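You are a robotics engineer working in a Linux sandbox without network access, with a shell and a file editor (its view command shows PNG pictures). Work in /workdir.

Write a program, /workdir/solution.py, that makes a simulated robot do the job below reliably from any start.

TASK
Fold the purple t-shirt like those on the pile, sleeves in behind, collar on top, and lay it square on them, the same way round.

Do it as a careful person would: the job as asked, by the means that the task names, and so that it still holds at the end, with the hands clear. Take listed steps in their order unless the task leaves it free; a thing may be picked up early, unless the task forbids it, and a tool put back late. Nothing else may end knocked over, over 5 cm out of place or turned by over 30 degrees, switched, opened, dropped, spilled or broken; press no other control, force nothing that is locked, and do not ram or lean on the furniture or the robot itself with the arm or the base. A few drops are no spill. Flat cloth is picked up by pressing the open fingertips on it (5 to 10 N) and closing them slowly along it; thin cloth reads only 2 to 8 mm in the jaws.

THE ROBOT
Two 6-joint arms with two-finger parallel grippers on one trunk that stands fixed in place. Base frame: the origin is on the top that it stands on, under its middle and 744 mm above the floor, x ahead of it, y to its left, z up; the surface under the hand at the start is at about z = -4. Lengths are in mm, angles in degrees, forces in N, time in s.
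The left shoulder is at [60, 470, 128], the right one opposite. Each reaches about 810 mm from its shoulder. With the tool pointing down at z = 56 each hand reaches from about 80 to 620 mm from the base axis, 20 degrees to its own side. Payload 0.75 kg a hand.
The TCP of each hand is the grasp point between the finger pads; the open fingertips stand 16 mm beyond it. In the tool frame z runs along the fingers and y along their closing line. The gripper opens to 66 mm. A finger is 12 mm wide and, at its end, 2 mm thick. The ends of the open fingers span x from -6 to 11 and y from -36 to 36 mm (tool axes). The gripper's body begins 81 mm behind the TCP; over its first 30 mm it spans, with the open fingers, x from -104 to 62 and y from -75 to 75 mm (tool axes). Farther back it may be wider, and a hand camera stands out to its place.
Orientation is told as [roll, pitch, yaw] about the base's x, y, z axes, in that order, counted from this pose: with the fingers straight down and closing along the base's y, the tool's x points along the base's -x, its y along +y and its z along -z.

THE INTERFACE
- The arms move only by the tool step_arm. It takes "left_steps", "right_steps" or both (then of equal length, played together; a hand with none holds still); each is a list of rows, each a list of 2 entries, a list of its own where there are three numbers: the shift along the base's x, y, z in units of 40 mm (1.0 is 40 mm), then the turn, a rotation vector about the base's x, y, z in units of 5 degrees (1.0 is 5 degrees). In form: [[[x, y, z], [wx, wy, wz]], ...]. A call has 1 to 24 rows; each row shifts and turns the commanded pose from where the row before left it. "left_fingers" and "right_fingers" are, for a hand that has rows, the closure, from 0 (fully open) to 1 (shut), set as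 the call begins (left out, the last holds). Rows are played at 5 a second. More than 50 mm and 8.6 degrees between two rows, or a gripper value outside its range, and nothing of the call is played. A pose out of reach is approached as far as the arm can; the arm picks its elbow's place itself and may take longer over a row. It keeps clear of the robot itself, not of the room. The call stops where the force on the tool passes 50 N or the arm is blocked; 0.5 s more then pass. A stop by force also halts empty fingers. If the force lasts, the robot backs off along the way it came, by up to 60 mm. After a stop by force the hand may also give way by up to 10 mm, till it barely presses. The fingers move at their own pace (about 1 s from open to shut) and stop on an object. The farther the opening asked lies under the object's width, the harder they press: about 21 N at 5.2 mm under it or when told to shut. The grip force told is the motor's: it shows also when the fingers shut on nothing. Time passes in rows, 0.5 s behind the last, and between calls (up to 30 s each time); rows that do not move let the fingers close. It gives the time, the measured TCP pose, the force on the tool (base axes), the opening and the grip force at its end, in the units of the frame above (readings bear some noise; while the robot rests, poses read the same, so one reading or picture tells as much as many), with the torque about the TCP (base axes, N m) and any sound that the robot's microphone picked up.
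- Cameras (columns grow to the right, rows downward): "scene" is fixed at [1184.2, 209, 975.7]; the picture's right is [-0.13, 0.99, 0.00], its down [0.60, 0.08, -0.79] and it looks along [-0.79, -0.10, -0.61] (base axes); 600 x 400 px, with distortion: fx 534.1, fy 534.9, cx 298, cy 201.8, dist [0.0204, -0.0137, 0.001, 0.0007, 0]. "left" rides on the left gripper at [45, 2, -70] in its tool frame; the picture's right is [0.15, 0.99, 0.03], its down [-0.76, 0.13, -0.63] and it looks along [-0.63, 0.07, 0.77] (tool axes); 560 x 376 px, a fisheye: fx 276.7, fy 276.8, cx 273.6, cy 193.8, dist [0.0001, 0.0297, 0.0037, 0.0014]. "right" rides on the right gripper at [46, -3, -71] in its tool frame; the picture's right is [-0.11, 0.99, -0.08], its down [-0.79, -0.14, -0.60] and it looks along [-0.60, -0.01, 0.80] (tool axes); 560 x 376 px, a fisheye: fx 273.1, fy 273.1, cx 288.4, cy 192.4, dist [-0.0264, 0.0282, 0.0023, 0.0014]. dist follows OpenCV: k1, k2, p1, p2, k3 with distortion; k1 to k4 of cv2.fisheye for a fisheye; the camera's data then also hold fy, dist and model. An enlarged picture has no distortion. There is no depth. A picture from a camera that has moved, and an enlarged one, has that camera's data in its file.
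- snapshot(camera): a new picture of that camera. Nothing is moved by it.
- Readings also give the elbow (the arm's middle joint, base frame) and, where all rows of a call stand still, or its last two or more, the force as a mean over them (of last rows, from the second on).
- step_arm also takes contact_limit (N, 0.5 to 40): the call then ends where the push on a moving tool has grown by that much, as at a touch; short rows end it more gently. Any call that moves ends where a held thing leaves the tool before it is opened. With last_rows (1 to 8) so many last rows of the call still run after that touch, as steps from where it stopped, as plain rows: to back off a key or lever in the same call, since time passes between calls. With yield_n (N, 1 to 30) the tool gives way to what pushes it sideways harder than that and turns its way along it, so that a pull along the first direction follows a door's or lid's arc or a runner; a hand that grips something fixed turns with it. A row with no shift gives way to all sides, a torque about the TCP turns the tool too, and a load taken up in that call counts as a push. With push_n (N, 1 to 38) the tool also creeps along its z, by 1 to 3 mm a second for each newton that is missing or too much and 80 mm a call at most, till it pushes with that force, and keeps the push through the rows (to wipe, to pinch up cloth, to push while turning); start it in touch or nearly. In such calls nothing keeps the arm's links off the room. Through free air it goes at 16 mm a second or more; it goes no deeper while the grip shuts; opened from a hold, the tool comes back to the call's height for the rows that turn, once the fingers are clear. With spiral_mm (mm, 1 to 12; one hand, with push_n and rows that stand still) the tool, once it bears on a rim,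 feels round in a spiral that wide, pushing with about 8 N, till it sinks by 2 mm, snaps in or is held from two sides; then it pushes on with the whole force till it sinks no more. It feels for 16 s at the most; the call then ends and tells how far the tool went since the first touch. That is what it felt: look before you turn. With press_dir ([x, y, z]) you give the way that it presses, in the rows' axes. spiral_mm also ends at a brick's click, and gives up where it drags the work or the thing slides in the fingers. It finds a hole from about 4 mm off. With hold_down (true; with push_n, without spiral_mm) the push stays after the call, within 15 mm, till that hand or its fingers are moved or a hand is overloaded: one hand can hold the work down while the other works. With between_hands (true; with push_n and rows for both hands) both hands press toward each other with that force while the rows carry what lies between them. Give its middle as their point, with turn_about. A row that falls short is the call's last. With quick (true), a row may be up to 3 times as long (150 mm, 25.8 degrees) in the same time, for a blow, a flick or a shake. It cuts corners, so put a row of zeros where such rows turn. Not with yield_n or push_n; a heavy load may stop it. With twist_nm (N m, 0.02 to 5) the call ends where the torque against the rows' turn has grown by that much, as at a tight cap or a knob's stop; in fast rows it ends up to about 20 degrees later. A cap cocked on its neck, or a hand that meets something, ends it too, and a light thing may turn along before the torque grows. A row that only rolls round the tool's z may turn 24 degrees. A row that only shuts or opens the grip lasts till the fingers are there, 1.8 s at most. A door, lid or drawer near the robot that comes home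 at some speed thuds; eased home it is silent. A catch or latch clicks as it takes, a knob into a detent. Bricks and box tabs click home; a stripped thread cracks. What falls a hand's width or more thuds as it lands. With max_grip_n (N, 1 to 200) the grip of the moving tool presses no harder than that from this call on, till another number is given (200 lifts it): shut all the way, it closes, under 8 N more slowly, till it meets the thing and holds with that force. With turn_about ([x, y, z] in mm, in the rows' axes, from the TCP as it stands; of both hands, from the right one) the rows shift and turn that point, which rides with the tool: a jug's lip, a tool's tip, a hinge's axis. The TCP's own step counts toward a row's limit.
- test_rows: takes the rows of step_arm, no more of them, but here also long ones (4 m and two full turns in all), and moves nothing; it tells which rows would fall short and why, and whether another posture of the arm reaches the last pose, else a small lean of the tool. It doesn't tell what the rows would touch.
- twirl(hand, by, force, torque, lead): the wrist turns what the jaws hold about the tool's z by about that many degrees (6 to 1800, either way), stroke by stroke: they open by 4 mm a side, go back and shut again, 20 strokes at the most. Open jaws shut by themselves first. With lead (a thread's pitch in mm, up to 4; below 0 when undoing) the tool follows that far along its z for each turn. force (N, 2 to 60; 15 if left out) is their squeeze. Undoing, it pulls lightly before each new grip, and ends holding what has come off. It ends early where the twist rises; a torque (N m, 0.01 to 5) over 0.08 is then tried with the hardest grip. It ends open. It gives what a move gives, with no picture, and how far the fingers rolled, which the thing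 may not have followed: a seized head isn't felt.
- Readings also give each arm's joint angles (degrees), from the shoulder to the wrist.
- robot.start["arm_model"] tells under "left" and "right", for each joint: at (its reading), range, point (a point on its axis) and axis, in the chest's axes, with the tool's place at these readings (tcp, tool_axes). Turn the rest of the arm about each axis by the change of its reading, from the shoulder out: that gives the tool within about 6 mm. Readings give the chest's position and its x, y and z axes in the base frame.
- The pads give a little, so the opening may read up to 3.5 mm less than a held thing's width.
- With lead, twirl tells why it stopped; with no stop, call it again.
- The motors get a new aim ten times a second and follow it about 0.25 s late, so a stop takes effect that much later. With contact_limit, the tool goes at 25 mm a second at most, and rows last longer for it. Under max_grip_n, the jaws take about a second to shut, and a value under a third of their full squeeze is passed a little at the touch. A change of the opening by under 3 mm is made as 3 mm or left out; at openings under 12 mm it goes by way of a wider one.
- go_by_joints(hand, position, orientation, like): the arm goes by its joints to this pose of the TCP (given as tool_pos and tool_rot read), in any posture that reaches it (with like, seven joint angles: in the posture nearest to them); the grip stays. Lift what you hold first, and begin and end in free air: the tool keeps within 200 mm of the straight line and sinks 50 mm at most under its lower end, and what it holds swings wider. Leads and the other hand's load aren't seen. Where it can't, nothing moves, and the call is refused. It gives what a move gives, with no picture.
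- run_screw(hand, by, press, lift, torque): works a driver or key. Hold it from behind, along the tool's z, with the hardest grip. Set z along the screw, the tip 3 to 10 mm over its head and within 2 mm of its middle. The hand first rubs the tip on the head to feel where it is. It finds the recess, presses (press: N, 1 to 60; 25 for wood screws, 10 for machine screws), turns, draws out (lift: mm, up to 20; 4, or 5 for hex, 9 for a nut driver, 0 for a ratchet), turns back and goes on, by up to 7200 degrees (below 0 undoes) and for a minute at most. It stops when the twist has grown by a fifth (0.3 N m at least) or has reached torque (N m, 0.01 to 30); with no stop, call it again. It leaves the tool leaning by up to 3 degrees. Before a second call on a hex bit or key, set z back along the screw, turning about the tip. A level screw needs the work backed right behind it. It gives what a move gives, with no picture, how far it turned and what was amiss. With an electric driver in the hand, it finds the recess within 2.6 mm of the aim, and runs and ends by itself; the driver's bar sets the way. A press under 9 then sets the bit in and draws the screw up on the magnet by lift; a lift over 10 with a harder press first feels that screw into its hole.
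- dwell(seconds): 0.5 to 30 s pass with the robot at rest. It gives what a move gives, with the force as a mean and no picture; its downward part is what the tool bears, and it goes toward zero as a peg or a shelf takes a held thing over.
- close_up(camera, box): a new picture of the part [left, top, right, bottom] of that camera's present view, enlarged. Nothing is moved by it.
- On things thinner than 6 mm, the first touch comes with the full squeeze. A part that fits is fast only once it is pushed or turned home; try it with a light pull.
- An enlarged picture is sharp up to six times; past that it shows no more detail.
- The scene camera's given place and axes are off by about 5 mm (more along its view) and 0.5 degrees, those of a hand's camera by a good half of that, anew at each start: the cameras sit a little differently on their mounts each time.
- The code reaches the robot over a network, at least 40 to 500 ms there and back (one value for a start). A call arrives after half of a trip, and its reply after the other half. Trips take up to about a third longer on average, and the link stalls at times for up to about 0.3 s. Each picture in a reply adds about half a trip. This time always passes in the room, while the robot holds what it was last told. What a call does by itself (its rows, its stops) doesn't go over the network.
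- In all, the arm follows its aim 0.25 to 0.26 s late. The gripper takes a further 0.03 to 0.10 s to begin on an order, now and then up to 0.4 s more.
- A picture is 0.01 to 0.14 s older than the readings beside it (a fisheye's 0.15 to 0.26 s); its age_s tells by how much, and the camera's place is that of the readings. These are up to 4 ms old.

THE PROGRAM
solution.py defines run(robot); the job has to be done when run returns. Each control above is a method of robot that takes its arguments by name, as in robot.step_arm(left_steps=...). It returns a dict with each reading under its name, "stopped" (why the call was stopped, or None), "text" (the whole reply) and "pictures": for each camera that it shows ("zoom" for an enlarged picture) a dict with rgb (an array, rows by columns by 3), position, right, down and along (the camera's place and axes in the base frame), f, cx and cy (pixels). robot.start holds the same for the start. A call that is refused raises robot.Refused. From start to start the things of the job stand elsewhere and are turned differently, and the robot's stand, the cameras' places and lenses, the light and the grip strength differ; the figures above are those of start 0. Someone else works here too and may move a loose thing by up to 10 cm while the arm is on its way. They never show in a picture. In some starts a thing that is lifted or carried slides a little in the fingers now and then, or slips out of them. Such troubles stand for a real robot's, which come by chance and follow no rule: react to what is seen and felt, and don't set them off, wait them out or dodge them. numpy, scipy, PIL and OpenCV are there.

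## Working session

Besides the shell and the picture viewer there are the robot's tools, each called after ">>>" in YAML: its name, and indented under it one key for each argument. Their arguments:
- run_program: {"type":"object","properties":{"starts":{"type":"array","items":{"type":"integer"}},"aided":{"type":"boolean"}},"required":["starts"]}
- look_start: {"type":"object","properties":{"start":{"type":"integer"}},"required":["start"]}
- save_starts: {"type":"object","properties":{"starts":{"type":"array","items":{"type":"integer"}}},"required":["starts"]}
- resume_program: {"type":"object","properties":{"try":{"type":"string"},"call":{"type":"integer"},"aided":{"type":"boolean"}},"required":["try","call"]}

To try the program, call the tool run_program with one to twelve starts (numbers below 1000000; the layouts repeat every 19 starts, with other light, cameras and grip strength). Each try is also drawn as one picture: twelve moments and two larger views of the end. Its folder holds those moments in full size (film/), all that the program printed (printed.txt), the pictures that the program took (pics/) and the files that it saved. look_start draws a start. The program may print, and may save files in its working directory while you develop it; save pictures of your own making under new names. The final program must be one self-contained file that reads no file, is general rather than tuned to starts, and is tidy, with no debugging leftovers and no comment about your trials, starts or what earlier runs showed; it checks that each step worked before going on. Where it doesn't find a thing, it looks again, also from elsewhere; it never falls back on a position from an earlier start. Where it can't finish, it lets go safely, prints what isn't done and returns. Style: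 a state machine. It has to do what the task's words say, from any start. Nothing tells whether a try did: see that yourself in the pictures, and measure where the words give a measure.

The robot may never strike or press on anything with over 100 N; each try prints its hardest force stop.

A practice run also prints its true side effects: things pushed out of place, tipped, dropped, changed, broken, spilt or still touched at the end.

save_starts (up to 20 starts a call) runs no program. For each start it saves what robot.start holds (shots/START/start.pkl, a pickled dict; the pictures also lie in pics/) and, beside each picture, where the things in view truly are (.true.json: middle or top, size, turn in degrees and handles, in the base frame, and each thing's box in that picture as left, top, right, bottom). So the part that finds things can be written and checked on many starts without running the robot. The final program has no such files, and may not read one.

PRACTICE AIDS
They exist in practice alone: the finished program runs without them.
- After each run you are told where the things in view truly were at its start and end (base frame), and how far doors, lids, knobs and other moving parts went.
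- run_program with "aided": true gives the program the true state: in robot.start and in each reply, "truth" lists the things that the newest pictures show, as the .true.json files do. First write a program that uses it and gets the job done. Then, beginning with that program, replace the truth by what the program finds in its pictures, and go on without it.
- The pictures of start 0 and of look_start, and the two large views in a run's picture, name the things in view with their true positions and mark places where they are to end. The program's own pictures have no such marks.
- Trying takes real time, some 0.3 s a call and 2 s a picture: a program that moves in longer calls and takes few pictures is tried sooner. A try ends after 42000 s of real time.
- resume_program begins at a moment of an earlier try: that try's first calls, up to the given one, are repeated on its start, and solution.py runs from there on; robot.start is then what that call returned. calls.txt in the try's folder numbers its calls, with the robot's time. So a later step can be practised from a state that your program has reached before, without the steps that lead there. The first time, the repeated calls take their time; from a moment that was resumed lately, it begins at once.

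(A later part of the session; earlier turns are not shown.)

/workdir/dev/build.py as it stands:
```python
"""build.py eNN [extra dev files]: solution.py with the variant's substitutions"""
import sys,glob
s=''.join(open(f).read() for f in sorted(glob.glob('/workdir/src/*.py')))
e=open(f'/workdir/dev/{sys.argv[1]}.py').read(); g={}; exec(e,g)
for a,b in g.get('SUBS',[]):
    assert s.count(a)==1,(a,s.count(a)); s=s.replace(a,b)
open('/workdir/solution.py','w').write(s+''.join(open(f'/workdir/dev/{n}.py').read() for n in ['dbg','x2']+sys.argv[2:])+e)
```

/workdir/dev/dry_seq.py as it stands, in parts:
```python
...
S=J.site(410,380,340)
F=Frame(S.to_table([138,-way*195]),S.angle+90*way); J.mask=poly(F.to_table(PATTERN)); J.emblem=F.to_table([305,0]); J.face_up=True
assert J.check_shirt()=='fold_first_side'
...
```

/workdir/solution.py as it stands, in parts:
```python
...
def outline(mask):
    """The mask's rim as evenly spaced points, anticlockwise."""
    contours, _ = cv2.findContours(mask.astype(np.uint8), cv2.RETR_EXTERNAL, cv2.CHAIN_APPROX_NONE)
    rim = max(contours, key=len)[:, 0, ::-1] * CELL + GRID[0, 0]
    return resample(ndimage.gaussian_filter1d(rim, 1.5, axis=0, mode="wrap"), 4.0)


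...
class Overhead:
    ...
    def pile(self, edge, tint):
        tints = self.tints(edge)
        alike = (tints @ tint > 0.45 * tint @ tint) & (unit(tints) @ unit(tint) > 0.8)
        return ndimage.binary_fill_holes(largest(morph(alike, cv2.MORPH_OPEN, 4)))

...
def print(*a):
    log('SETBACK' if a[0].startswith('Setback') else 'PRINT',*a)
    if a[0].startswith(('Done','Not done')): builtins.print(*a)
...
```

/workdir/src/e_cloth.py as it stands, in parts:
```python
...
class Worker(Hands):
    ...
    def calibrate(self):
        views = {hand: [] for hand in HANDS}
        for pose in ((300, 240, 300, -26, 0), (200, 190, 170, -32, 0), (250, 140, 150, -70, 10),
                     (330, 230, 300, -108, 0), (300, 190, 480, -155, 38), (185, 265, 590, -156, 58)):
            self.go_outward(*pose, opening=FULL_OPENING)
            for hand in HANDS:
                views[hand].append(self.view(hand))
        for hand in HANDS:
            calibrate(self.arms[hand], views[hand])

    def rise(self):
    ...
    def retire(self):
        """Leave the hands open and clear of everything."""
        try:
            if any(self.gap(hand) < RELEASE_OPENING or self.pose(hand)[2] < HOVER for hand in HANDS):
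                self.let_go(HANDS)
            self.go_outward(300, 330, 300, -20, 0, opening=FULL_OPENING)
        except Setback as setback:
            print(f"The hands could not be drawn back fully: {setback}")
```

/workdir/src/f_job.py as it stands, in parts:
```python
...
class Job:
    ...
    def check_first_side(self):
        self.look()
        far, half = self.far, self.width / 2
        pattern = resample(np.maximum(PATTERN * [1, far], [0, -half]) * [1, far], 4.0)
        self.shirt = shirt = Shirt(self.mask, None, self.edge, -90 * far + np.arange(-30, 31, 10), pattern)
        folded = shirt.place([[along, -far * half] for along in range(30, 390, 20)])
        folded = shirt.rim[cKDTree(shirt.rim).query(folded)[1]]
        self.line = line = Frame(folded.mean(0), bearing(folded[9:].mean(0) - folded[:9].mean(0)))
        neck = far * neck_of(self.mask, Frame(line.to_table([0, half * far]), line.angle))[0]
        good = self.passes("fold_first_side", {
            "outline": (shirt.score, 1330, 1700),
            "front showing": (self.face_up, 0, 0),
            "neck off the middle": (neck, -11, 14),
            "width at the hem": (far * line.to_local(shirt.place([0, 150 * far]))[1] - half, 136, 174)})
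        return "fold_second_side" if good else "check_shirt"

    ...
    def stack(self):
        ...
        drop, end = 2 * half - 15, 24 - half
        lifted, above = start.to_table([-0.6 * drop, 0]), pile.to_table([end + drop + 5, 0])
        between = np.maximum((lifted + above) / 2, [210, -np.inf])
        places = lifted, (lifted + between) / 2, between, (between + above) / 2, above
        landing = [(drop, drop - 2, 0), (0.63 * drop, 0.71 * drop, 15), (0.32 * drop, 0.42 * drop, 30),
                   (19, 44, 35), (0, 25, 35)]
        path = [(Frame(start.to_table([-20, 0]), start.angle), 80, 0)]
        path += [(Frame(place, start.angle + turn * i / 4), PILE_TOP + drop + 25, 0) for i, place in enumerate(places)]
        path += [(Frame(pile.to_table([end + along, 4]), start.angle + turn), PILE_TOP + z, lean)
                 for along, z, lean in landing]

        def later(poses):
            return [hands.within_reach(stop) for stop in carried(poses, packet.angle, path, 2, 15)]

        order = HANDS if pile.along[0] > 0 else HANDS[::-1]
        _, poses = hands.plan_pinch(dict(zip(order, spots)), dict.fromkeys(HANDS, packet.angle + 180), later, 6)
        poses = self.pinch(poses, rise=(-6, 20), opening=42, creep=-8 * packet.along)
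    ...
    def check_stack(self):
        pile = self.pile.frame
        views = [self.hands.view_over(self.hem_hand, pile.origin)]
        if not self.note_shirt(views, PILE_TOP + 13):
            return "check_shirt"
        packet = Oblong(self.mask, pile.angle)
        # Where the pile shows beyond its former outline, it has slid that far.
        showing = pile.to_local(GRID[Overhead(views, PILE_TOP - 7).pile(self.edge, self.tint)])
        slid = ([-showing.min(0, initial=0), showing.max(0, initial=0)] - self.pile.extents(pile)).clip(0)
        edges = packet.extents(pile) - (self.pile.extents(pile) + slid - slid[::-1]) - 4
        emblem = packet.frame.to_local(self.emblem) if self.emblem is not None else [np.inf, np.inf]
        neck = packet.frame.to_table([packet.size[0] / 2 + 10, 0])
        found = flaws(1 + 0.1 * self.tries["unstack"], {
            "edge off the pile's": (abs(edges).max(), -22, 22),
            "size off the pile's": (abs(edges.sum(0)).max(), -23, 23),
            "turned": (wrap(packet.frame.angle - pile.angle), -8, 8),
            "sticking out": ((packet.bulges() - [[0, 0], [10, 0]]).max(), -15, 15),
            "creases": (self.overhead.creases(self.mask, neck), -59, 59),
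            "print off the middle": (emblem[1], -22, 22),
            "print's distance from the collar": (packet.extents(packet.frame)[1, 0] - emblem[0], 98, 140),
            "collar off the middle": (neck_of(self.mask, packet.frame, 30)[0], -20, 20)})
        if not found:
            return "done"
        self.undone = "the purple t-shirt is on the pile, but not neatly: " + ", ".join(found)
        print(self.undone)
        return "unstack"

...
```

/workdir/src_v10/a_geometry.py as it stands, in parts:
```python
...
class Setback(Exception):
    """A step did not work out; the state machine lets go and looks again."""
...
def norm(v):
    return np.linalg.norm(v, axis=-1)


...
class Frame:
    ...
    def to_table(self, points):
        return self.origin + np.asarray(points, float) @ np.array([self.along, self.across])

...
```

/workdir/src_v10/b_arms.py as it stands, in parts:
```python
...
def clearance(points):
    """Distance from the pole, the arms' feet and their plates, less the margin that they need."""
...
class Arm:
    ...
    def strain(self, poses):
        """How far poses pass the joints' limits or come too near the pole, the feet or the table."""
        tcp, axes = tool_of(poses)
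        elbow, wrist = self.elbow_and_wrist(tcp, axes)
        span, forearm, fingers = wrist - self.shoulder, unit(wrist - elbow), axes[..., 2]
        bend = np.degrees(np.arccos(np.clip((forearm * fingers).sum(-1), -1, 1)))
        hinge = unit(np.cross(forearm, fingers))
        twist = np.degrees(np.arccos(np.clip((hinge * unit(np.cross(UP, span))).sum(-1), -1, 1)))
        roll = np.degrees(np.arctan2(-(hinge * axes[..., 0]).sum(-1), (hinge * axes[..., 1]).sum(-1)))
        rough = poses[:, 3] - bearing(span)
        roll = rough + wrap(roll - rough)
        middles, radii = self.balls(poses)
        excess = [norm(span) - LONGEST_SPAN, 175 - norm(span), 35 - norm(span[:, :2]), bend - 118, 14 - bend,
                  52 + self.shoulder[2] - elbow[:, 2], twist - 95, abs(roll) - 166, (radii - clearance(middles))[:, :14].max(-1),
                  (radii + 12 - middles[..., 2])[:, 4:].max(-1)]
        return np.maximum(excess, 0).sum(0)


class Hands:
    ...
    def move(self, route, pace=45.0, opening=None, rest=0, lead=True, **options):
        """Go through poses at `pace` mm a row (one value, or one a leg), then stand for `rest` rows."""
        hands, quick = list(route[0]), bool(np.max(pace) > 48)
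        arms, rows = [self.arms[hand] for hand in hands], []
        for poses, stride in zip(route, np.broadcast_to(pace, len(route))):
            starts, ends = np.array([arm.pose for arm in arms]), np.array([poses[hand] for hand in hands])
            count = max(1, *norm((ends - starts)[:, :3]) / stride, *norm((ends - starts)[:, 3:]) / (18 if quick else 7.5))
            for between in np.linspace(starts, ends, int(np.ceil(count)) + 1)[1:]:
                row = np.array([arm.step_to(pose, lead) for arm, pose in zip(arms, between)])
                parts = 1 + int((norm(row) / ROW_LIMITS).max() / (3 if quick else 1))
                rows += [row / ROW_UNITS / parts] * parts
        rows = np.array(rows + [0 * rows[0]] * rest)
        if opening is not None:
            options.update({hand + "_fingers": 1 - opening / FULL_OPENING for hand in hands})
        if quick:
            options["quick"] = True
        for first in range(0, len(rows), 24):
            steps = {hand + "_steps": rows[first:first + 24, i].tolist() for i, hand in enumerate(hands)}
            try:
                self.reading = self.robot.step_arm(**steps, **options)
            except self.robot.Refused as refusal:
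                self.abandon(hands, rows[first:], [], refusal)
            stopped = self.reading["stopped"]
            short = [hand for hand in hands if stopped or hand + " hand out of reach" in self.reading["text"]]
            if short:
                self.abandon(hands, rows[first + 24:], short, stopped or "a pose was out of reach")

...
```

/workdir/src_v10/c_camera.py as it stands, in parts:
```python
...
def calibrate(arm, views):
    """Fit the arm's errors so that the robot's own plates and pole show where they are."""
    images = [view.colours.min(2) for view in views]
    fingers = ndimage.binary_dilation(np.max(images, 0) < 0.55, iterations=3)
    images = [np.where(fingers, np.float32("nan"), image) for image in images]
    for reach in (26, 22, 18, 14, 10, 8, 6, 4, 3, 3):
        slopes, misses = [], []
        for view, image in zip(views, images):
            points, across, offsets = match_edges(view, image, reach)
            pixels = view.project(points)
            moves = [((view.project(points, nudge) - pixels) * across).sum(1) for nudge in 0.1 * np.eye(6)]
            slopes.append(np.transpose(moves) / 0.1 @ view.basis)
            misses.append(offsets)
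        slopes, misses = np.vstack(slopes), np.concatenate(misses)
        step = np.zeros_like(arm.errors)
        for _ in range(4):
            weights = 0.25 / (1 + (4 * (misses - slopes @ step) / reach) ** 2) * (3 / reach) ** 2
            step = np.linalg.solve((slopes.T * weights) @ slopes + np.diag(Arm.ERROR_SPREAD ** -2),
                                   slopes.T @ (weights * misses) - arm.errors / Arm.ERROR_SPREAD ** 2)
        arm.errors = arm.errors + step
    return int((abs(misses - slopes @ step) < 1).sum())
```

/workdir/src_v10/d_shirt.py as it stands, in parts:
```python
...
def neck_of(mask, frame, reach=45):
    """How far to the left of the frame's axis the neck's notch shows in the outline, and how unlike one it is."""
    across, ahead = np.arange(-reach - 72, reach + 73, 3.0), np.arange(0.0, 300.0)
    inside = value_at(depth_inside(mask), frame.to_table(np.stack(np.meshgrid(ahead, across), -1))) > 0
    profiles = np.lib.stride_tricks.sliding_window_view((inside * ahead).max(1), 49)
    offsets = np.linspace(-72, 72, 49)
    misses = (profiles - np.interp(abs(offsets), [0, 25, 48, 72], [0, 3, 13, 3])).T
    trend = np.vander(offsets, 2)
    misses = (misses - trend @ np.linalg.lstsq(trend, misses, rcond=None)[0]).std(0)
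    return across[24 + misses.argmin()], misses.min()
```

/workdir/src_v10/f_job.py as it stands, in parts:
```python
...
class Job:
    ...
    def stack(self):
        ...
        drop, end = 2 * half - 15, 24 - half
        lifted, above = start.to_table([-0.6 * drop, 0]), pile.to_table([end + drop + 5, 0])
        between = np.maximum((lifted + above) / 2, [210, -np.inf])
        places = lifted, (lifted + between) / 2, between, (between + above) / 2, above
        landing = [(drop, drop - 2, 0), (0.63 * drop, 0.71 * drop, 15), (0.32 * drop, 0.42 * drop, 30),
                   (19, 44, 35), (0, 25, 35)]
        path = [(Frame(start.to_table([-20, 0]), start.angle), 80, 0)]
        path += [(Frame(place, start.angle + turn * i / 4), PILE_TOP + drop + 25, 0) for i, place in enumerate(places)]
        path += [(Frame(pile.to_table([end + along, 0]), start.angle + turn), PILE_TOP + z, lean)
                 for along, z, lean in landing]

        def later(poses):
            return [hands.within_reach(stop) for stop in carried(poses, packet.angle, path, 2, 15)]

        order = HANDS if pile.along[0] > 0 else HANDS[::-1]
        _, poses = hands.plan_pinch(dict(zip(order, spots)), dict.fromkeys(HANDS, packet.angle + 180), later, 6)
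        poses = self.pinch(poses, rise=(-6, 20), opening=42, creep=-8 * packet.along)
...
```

View /workdir/m.png

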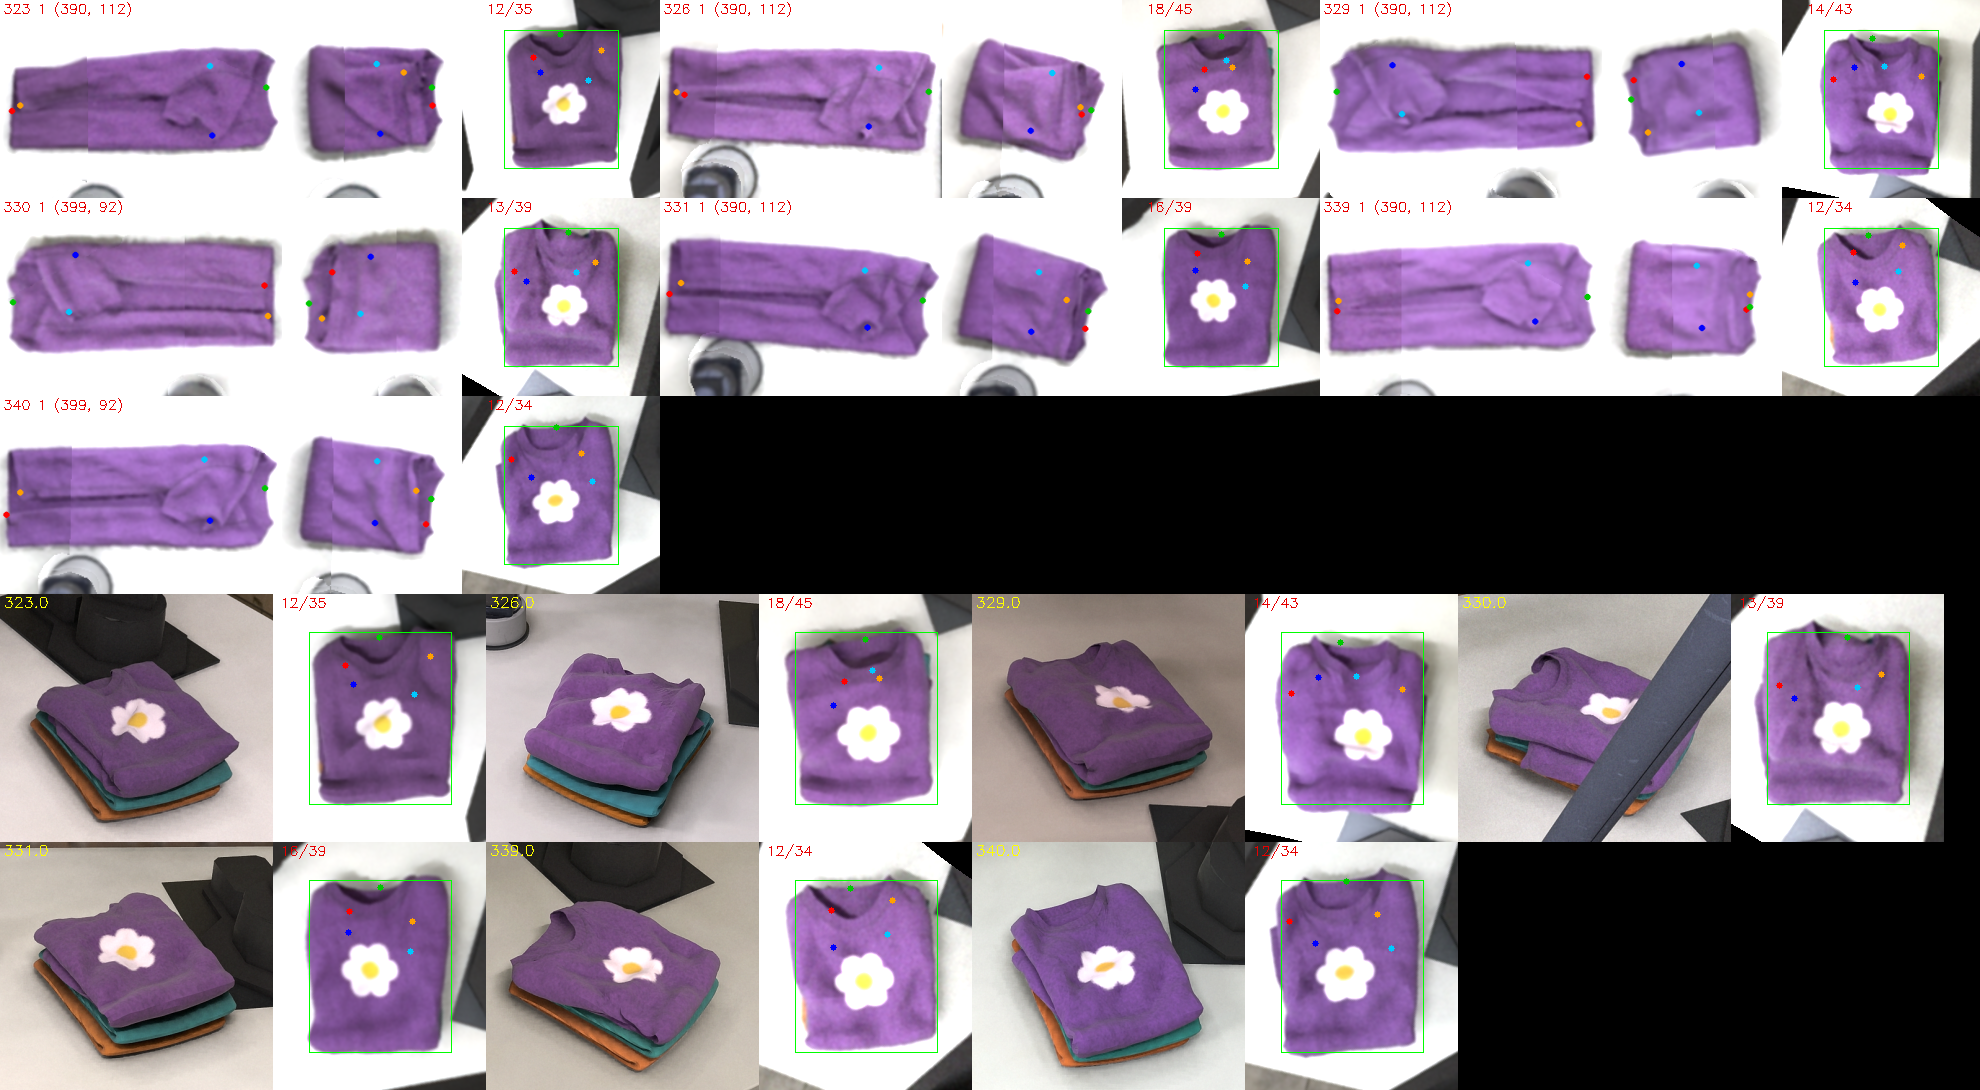

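```bash
cd /workdir; python - <<'E'
def rep(a,b):
    global s
    assert s.count(a)==1,(a,s.count(a)); s=s.replace(a,b)
p='src/a_geometry.py'; s=open(p).read()
s='''"""Fold the purple t-shirt and lay it on the pile.

The hands' cameras are first calibrated on the robot's own feet. The shirt is then hung from both hands
and drawn onto the table until it lies flat; its sides are folded onto its back and its hem onto its
shoulders; and it is turned front up as it is drawn onto the pile. `Job` is the state machine: each
step is followed by a look, and what has come out badly is done again.
"""
'''+s
open(p,'w').write(s)
p='src/f_job.py'; s=open(p).read()
rep("pile.to_table([end + along, 4])","pile.to_table([end + along, 0])")
rep("emblem[0], 98, 140)","emblem[0], 100, 143)")
rep("line.angle))[0]\n","line.angle))\n")
rep("(neck_of(self.mask, packet.frame, 30)[0], -20, 20)","(neck_of(self.mask, packet.frame, 30), -20, 20)")
rep('''        except Setback as setback:
            print(f"Setback in''','''        except (Setback, ValueError) as setback:  # ValueError: an outline that cannot be measured
            print(f"Setback in''')
open(p,'w').write(s)
p='src/d_shirt.py'; s=open(p).read()
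rep("notch shows in the outline, and how unlike one it is.","notch shows in the outline.")
rep("return across[24 + misses.argmin()], misses.min()","return across[24 + misses.argmin()]")
open(p,'w').write(s)
p='src/c_camera.py'; s=open(p).read()
rep('''    """Fit the arm's errors so that the robot's own plates and pole show where they are."""
''','''    """Fit the arm's errors so that the robot's own plates and pole show where they are.

    Gives the number of rim points that then agree with the pictures.
    """
    arm.errors = np.zeros_like(arm.errors)
''')
open(p,'w').write(s)
p='src/e_cloth.py'; s=open(p).read()
rep('''            calibrate(self.arms[hand], views[hand])
''','''            if calibrate(self.arms[hand], views[hand]) < 60:
                raise Setback(f"the {hand} camera could not be calibrated")
''')
open(p,'w').write(s)
p='src/b_arms.py'; s=open(p).read()
rep('''                  52 + self.shoulder[2] - elbow[:, 2], twist - 95, abs(roll) - 166, (radii - clearance(middles))[:, :14].max(-1),
                  (radii + 12 - middles[..., 2])[:, 4:].max(-1)]''','''                  52 + self.shoulder[2] - elbow[:, 2], twist - 95, abs(roll) - 166,
                  (radii - clearance(middles))[:, :14].max(-1), (radii + 12 - middles[..., 2])[:, 4:].max(-1)]''')
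rep('''            count = max(1, *norm((ends - starts)[:, :3]) / stride, *norm((ends - starts)[:, 3:]) / (18 if quick else 7.5))
''','''            legs = ends - starts
            count = max(1, *norm(legs[:, :3]) / stride, *norm(legs[:, 3:]) / (18 if quick else 7.5))
''')
open(p,'w').write(s)
E
cat src/*.py > solution.py; awk 'length>120{print FILENAME": "FNR": "length}' solution.py; python -m pyflakes solution.py 2>&1 | head; python - <<'E'
import ast,re
s=open('/workdir/solution.py').read(); t=ast.parse(s)
for n in ast.walk(t):
    if isinstance(n,(ast.FunctionDef,ast.ClassDef)) and len(re.findall(r'\b'+n.name+r'\b',s))<2: print('unused',n.name)
for n in set(re.findall(r'\b[A-Z][A-Z_]{2,}\b',s)):
    if len(re.findall(r'\b'+n+r'\b',s))<2: print('unused',n)
for n in set(re.findall(r'self\.(\w+)',s)):
    if len(re.findall(r'\b'+n+r'\b',s))<2: print('unused',n)
E
grep -c VARIANT solution.py; ls runs/037_start323 runs/037_start323/film; ls runs/037_start323/pics | tail -4; cat runs/037_start323/pics/$(ls runs/037_start323/pics | grep left.json | tail -1); head -5 runs/037_start323/calls.txt | cut -c1-300
```

```text
python3.13: No module named pyflakes
unused CHAIN_APPROX_NONE
unused RETR_EXTERNAL
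unused TCP
unused INTER_LINEAR
unused MORPH_ELLIPSE
0
runs/037_start323:
arms.pkl
calls.txt
errors.pkl
film
film.png
log.txt
map02.png
map03.png
map04.png
map05.png
map06.png
map07.png
map08.png
pics
printed.txt
shots.pkl
solution.py
start.pkl

runs/037_start323/film:
00_0s.png
01_19s.png
02_43s.png
03_54s.png
04_73s.png
05_94s.png
06_115s.png
07_138s.png
08_167s.png
09_189s.png
10_219s.png
11_258s.png
221_left.json
221_left.png
222_zoom.json
222_zoom.png
{"position": [270.2, 322.2, 470.2], "right": [-0.1066, -0.9906, 0.0863], "down": [-0.9871, 0.095, -0.1292], "along": [0.1197, -0.099, -0.9878], "f": 263.3, "cx": 279.8, "cy": 178.5, "fy": 263.3, "dist": [-0.0128, 0.0217, 0.0083, 0.0013], "model": "fisheye", "age_s": 0.192}1 1.4 s step_arm
2 1.5 s snapshot
3 1.6 s snapshot
4 2.7 s step_arm
5 2.8 s snapshot
```

```bash
cd /workdir; cp -r src src_v11; cd dev; cat > e22.py <<'E'
VARIANT={}
WALL=4200
SUBS=[('''        spreads, lays, turns, folds =''','''        return "done"
        spreads, lays, turns, folds =''')]
def variant(n): return dict(most=1)
E
python build.py e22
```

```text
(no output)
```

>>> run_program:
  starts: [401,402,403,404,405,406,407,408,409,410,411,412]
  aided: true

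```text
start 401: the program ran to its end; ended at 22 s after 31 calls; force stops 0; side effects: none; picture: runs/038_start401/film.png
truly, at the start (base frame, mm): purple t-shirt middle [217.0, -180.0, 21.0], its own corners (two of the hem, then the upper outer ends) [[199.0, -176.0, -3.0], [241.0, -228.0, -3.0], [268.0, -261.0, 1.0], [141.0, -117.0, -3.0]], the middle of its top edge [234.0, -294.0, -3.0], 24% lying open; folded t-shirt middle [170.0, 257.0, 27.0], turned 96.0 degrees; folded t-shirt middle [161.0, 254.0, 6.0], turned 93.0 degrees
truly, at the end (base frame, mm): purple t-shirt middle [217.0, -180.0, 21.0], its own corners (two of the hem, then the upper outer ends) [[199.0, -176.0, -3.0], [241.0, -228.0, -3.0], [268.0, -261.0, 1.0], [141.0, -117.0, -3.0]], the middle of its top edge [234.0, -294.0, -3.0], 24% lying open; folded t-shirt middle [170.0, 257.0, 27.0], turned 96.0 degrees; folded t-shirt middle [161.0, 254.0, 6.0], turned 93.0 degrees
Done: the purple t-shirt lies folded on the pile.

start 402: the program ran to its end; ended at 31 s after 31 calls; force stops 0; side effects: none; picture: runs/038_start402/film.png
truly, at the start (base frame, mm): purple t-shirt middle [229.0, -240.0, 21.0], its own corners (two of the hem, then the upper outer ends) [[213.0, -229.0, -3.0], [234.0, -293.0, -3.0], [247.0, -333.0, 1.0], [180.0, -154.0, -4.0]], the middle of its top edge [205.0, -352.0, -3.0], 24% lying open; folded t-shirt middle [250.0, 224.0, 27.0], turned 71.0 degrees; folded t-shirt middle [240.0, 225.0, 6.0], turned 68.0 degrees
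truly, at the end (base frame, mm): purple t-shirt middle [229.0, -240.0, 21.0], its own corners (two of the hem, then the upper outer ends) [[213.0, -229.0, -3.0], [234.0, -293.0, -3.0], [247.0, -333.0, 1.0], [180.0, -154.0, -4.0]], the middle of its top edge [205.0, -352.0, -3.0], 24% lying open; folded t-shirt middle [250.0, 224.0, 27.0], turned 71.0 degrees; folded t-shirt middle [240.0, 225.0, 6.0], turned 68.0 degrees
Done: the purple t-shirt lies folded on the pile.

start 403: the program ran to its end; ended at 36 s after 31 calls; force stops 0; side effects: none; picture: runs/038_start403/film.png
truly, at the start (base frame, mm): purple t-shirt middle [282.0, -137.0, 21.0], its own corners (two of the hem, then the upper outer ends) [[267.0, -125.0, -4.0], [283.0, -190.0, -4.0], [293.0, -231.0, 0.0], [239.0, -47.0, -4.0]], the middle of its top edge [249.0, -247.0, -4.0], 24% lying open; folded t-shirt middle [183.0, 228.0, 26.0], turned 95.0 degrees; folded t-shirt middle [171.0, 220.0, 5.0], turned 93.0 degrees
truly, at the end (base frame, mm): purple t-shirt middle [282.0, -137.0, 21.0], its own corners (two of the hem, then the upper outer ends) [[267.0, -125.0, -4.0], [283.0, -190.0, -4.0], [293.0, -231.0, 0.0], [239.0, -47.0, -4.0]], the middle of its top edge [249.0, -247.0, -4.0], 24% lying open; folded t-shirt middle [183.0, 228.0, 26.0], turned 95.0 degrees; folded t-shirt middle [171.0, 220.0, 5.0], turned 93.0 degrees
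Done: the purple t-shirt lies folded on the pile.

start 404: the program ran to its end; ended at 25 s after 31 calls; force stops 0; side effects: none; picture: runs/038_start404/film.png
truly, at the start (base frame, mm): purple t-shirt middle [174.0, 154.0, 17.0], its own corners (two of the hem, then the upper outer ends) [[192.0, 147.0, -8.0], [161.0, 206.0, -8.0], [141.0, 243.0, -4.0], [236.0, 77.0, -8.0]], the middle of its top edge [180.0, 269.0, -8.0], 24% lying open; folded t-shirt middle [77.0, -209.0, 22.0], turned -115.0 degrees
truly, at the end (base frame, mm): purple t-shirt middle [174.0, 154.0, 17.0], its own corners (two of the hem, then the upper outer ends) [[192.0, 147.0, -8.0], [161.0, 206.0, -8.0], [141.0, 243.0, -4.0], [236.0, 77.0, -8.0]], the middle of its top edge [180.0, 269.0, -8.0], 24% lying open; folded t-shirt middle [77.0, -209.0, 22.0], turned -115.0 degrees; folded t-shirt middle [87.0, -208.0, 1.0], turned -117.0 degrees
Done: the purple t-shirt lies folded on the pile.

start 405: the program ran to its end; ended at 23 s after 31 calls; force stops 0; side effects: none; picture: runs/038_start405/film.png
truly, at the start (base frame, mm): purple t-shirt middle [210.0, 207.0, 23.0], its own corners (two of the hem, then the upper outer ends) [[228.0, 201.0, -2.0], [192.0, 257.0, -2.0], [169.0, 292.0, 2.0], [279.0, 136.0, -2.0]], the middle of its top edge [206.0, 322.0, -2.0], 24% lying open; folded t-shirt middle [288.0, -322.0, 28.0], turned -68.0 degrees; folded t-shirt middle [296.0, -309.0, 7.0], turned -71.0 degrees
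truly, at the end (base frame, mm): purple t-shirt middle [210.0, 207.0, 23.0], its own corners (two of the hem, then the upper outer ends) [[228.0, 201.0, -2.0], [192.0, 257.0, -2.0], [169.0, 292.0, 2.0], [279.0, 136.0, -2.0]], the middle of its top edge [206.0, 322.0, -2.0], 24% lying open; folded t-shirt middle [288.0, -322.0, 28.0], turned -68.0 degrees; folded t-shirt middle [296.0, -309.0, 7.0], turned -71.0 degrees
Done: the purple t-shirt lies folded on the pile.

start 406: the program ran to its end; ended at 21 s after 31 calls; force stops 0; side effects: none; picture: runs/038_start406/film.png
truly, at the start (base frame, mm): purple t-shirt middle [225.0, 194.0, 24.0], its own corners (two of the hem, then the upper outer ends) [[244.0, 190.0, 0.0], [202.0, 243.0, 0.0], [176.0, 275.0, 4.0], [300.0, 130.0, 0.0]], the middle of its top edge [210.0, 308.0, 0.0], 24% lying open; folded t-shirt middle [309.0, -325.0, 30.0], turned -56.0 degrees; folded t-shirt middle [315.0, -320.0, 9.0], turned -59.0 degrees
truly, at the end (base frame, mm): purple t-shirt middle [225.0, 194.0, 24.0], its own corners (two of the hem, then the upper outer ends) [[244.0, 190.0, 0.0], [202.0, 243.0, 0.0], [176.0, 275.0, 4.0], [300.0, 130.0, 0.0]], the middle of its top edge [210.0, 308.0, 0.0], 24% lying open; folded t-shirt middle [309.0, -325.0, 30.0], turned -56.0 degrees; folded t-shirt middle [315.0, -320.0, 9.0], turned -59.0 degrees
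Done: the purple t-shirt lies folded on the pile.

start 407: the program ran to its end; ended at 20 s after 31 calls; force stops 0; side effects: none; picture: runs/038_start407/film.png
truly, at the start (base frame, mm): purple t-shirt middle [112.0, -152.0, 25.0], its own corners (two of the hem, then the upper outer ends) [[99.0, -138.0, 0.0], [105.0, -205.0, 1.0], [109.0, -247.0, 5.0], [85.0, -57.0, 0.0]], the middle of its top edge [62.0, -256.0, 1.0], 24% lying open; folded t-shirt middle [123.0, 239.0, 30.0], turned 107.0 degrees; folded t-shirt middle [114.0, 233.0, 9.0], turned 104.0 degrees
truly, at the end (base frame, mm): purple t-shirt middle [112.0, -152.0, 25.0], its own corners (two of the hem, then the upper outer ends) [[99.0, -138.0, 0.0], [105.0, -205.0, 1.0], [109.0, -247.0, 5.0], [85.0, -57.0, 0.0]], the middle of its top edge [62.0, -256.0, 1.0], 24% lying open; folded t-shirt middle [123.0, 239.0, 30.0], turned 107.0 degrees; folded t-shirt middle [114.0, 233.0, 9.0], turned 104.0 degrees
Done: the purple t-shirt lies folded on the pile.

start 408: the program ran to its end; ended at 25 s after 31 calls; force stops 0; side effects: none; picture: runs/038_start408/film.png
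truly, at the start (base frame, mm): purple t-shirt middle [216.0, -266.0, 16.0], its own corners (two of the hem, then the upper outer ends) [[198.0, -259.0, -9.0], [231.0, -317.0, -8.0], [252.0, -354.0, -4.0], [152.0, -191.0, -9.0]], the middle of its top edge [214.0, -381.0, -8.0], 24% lying open; folded t-shirt middle [168.0, 229.0, 21.0], turned 113.0 degrees; folded t-shirt middle [159.0, 217.0, 0.0], turned 110.0 degrees
truly, at the end (base frame, mm): purple t-shirt middle [216.0, -266.0, 16.0], its own corners (two of the hem, then the upper outer ends) [[198.0, -259.0, -9.0], [231.0, -317.0, -8.0], [252.0, -354.0, -4.0], [152.0, -191.0, -9.0]], the middle of its top edge [214.0, -381.0, -8.0], 24% lying open; folded t-shirt middle [168.0, 229.0, 21.0], turned 113.0 degrees; folded t-shirt middle [159.0, 217.0, 0.0], turned 110.0 degrees
Done: the purple t-shirt lies folded on the pile.

start 409: the program ran to its end; ended at 37 s after 31 calls; force stops 0; side effects: none; picture: runs/038_start409/film.png
truly, at the start (base frame, mm): purple t-shirt middle [253.0, -262.0, 20.0], its own corners (two of the hem, then the upper outer ends) [[237.0, -251.0, -5.0], [256.0, -315.0, -5.0], [269.0, -355.0, -1.0], [207.0, -174.0, -5.0]], the middle of its top edge [225.0, -373.0, -4.0], 24% lying open; folded t-shirt middle [292.0, 223.0, 25.0], turned 69.0 degrees; folded t-shirt middle [284.0, 218.0, 4.0], turned 66.0 degrees
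truly, at the end (base frame, mm): purple t-shirt middle [253.0, -262.0, 20.0], its own corners (two of the hem, then the upper outer ends) [[237.0, -251.0, -5.0], [256.0, -315.0, -5.0], [269.0, -355.0, -1.0], [207.0, -174.0, -5.0]], the middle of its top edge [225.0, -373.0, -4.0], 24% lying open; folded t-shirt middle [292.0, 223.0, 25.0], turned 69.0 degrees; folded t-shirt middle [284.0, 218.0, 4.0], turned 66.0 degrees
Done: the purple t-shirt lies folded on the pile.

start 410: the program ran to its end; ended at 22 s after 31 calls; force stops 0; side effects: none; picture: runs/038_start410/film.png
truly, at the start (base frame, mm): purple t-shirt middle [223.0, -90.0, 21.0], its own corners (two of the hem, then the upper outer ends) [[205.0, -82.0, -4.0], [236.0, -142.0, -3.0], [256.0, -179.0, 1.0], [161.0, -13.0, -4.0]], the middle of its top edge [216.0, -205.0, -3.0], 24% lying open; folded t-shirt middle [272.0, 290.0, 26.0], turned 107.0 degrees; folded t-shirt middle [262.0, 277.0, 5.0], turned 104.0 degrees
truly, at the end (base frame, mm): purple t-shirt middle [223.0, -90.0, 21.0], its own corners (two of the hem, then the upper outer ends) [[205.0, -82.0, -4.0], [236.0, -142.0, -3.0], [256.0, -179.0, 1.0], [161.0, -13.0, -4.0]], the middle of its top edge [216.0, -205.0, -3.0], 24% lying open; folded t-shirt middle [272.0, 290.0, 26.0], turned 107.0 degrees; folded t-shirt middle [262.0, 277.0, 5.0], turned 104.0 degrees
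Done: the purple t-shirt lies folded on the pile.

start 411: the program ran to its end; ended at 24 s after 31 calls; force stops 0; side effects: none; picture: runs/038_start411/film.png
truly, at the start (base frame, mm): purple t-shirt middle [118.0, -214.0, 17.0], its own corners (two of the hem, then the upper outer ends) [[99.0, -213.0, -7.0], [150.0, -256.0, -7.0], [183.0, -283.0, -3.0], [31.0, -166.0, -8.0]], the middle of its top edge [157.0, -322.0, -7.0], 24% lying open; folded t-shirt middle [115.0, 228.0, 23.0], turned 95.0 degrees; folded t-shirt middle [103.0, 221.0, 2.0], turned 92.0 degrees
truly, at the end (base frame, mm): purple t-shirt middle [118.0, -214.0, 17.0], its own corners (two of the hem, then the upper outer ends) [[99.0, -213.0, -7.0], [150.0, -256.0, -7.0], [183.0, -283.0, -3.0], [31.0, -166.0, -8.0]], the middle of its top edge [157.0, -322.0, -7.0], 24% lying open; folded t-shirt middle [115.0, 228.0, 23.0], turned 95.0 degrees; folded t-shirt middle [103.0, 221.0, 2.0], turned 92.0 degrees
Done: the purple t-shirt lies folded on the pile.

start 412: the program ran to its end; ended at 27 s after 31 calls; force stops 0; side effects: none; picture: runs/038_start412/film.png
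truly, at the start (base frame, mm): purple t-shirt middle [260.0, -225.0, 25.0], its own corners (two of the hem, then the upper outer ends) [[242.0, -225.0, 1.0], [292.0, -268.0, 1.0], [325.0, -295.0, 5.0], [174.0, -177.0, 1.0]], the middle of its top edge [299.0, -334.0, 1.0], 24% lying open; folded t-shirt middle [210.0, 253.0, 31.0], turned 87.0 degrees; folded t-shirt middle [200.0, 255.0, 10.0], turned 84.0 degrees
truly, at the end (base frame, mm): purple t-shirt middle [260.0, -225.0, 25.0], its own corners (two of the hem, then the upper outer ends) [[242.0, -225.0, 1.0], [292.0, -268.0, 1.0], [325.0, -295.0, 5.0], [174.0, -177.0, 1.0]], the middle of its top edge [299.0, -334.0, 1.0], 24% lying open; folded t-shirt middle [210.0, 253.0, 31.0], turned 87.0 degrees; folded t-shirt middle [200.0, 255.0, 10.0], turned 84.0 degrees
Done: the purple t-shirt lies folded on the pile.
```

```bash
cd /workdir/dev; python t36.py 038; grep -h inliers ../runs/038*/log.txt | awk '{printf "%s ",$2}'; echo; grep -h "^LOOK" ../runs/038*/log.txt | awk '{printf "%s ",$3}'; grep -h SETBACK ../runs/038*/log.txt; sed -i 's/Frame(S.to_table(\[138,-way\*195\])/Frame(S.to_table([128,-way*195])/' dry_seq.py; python dry.py e20 0 7 | cut -c1-100; cd ..; cat src/*.py > solution.py
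```

```text
L02 401 366 6.5 | 362 6.5 0.26 [174. 261.] -174 0.08 0.02
L03 402 440 -4.5 | 440 -4.5 0.25 [252. 223.] 161 0.07 0.03
L04 403 496 -1.0 | 498 -1.0 0.26 [185. 231.] -173 0.07 0.02
L05 404 620 -7.0 | 622 -7.0 0.25 [  67. -206.] -25 0.06 0.02
L06 405 638 0.0 | 638 0.0 0.25 [ 279. -326.] 22 0.06 0.02
L07 406 638 0.0 | 638 0.0 0.25 [ 303. -328.] 36 0.08 0.01
L08 407 402 -6.5 | 396 -6.0 0.26 [128. 246.] -163 0.09 0.02
L09 408 470 5.0 | 468 5.0 0.25 [169. 232.] -156 0.08 0.02
L10 409 476 3.0 | 476 3.0 0.26 [294. 223.] 158 0.09 0.03
L11 410 476 3.5 | 472 3.5 0.25 [273. 297.] -162 0.07 0.02
L12 411 392 0.5 | 392 0.5 0.25 [118. 233.] -175 0.08 0.03
L13 412 466 5.0 | 466 5.0 0.26 [212. 256.] 178 0.08 0.02
329 308 344 268 409 328 236 235 237 279 271 228 197 288 304 253 304 307 255 331 238 218 386 309 
35164.0 33700.0 34876.0 34344.0 33672.0 34352.0 35804.0 33700.0 34936.0 35560.0 36176.0 37424.0 [135. -80.] 0.0 [-78.   0.] 0 t=192 cpu 7
[135.  80.] 0.0 [-77.   1.] 7
t=193 cpu 7
   pinch<<lambda><pinch<halve [4, 8, 5, 1] {'left': array([ 154., -110.,   71., -180.,    8.,   -0.]
   pinch<<lambda><pinch<stack [3, 12, 8, 4] {'left': array([280., -67.,  71.,  -0.,  12.,   6.]), 'r
   stack [0, 0, 0, 0, 0, 0, 0, 0, 0, 0, 0, 0, 7, 14] {'left': array([ 202., -315.,   62.,  124.,   -
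   let_go<<lambda><stack [10, 4] {'left': array([ 202., -315.,   72.,  124.,   -0.,  -74.]), 'right'
```

```bash
cd /workdir; cat src/*.py | cmp - solution.py && echo clean build
```

```text
clean build
```

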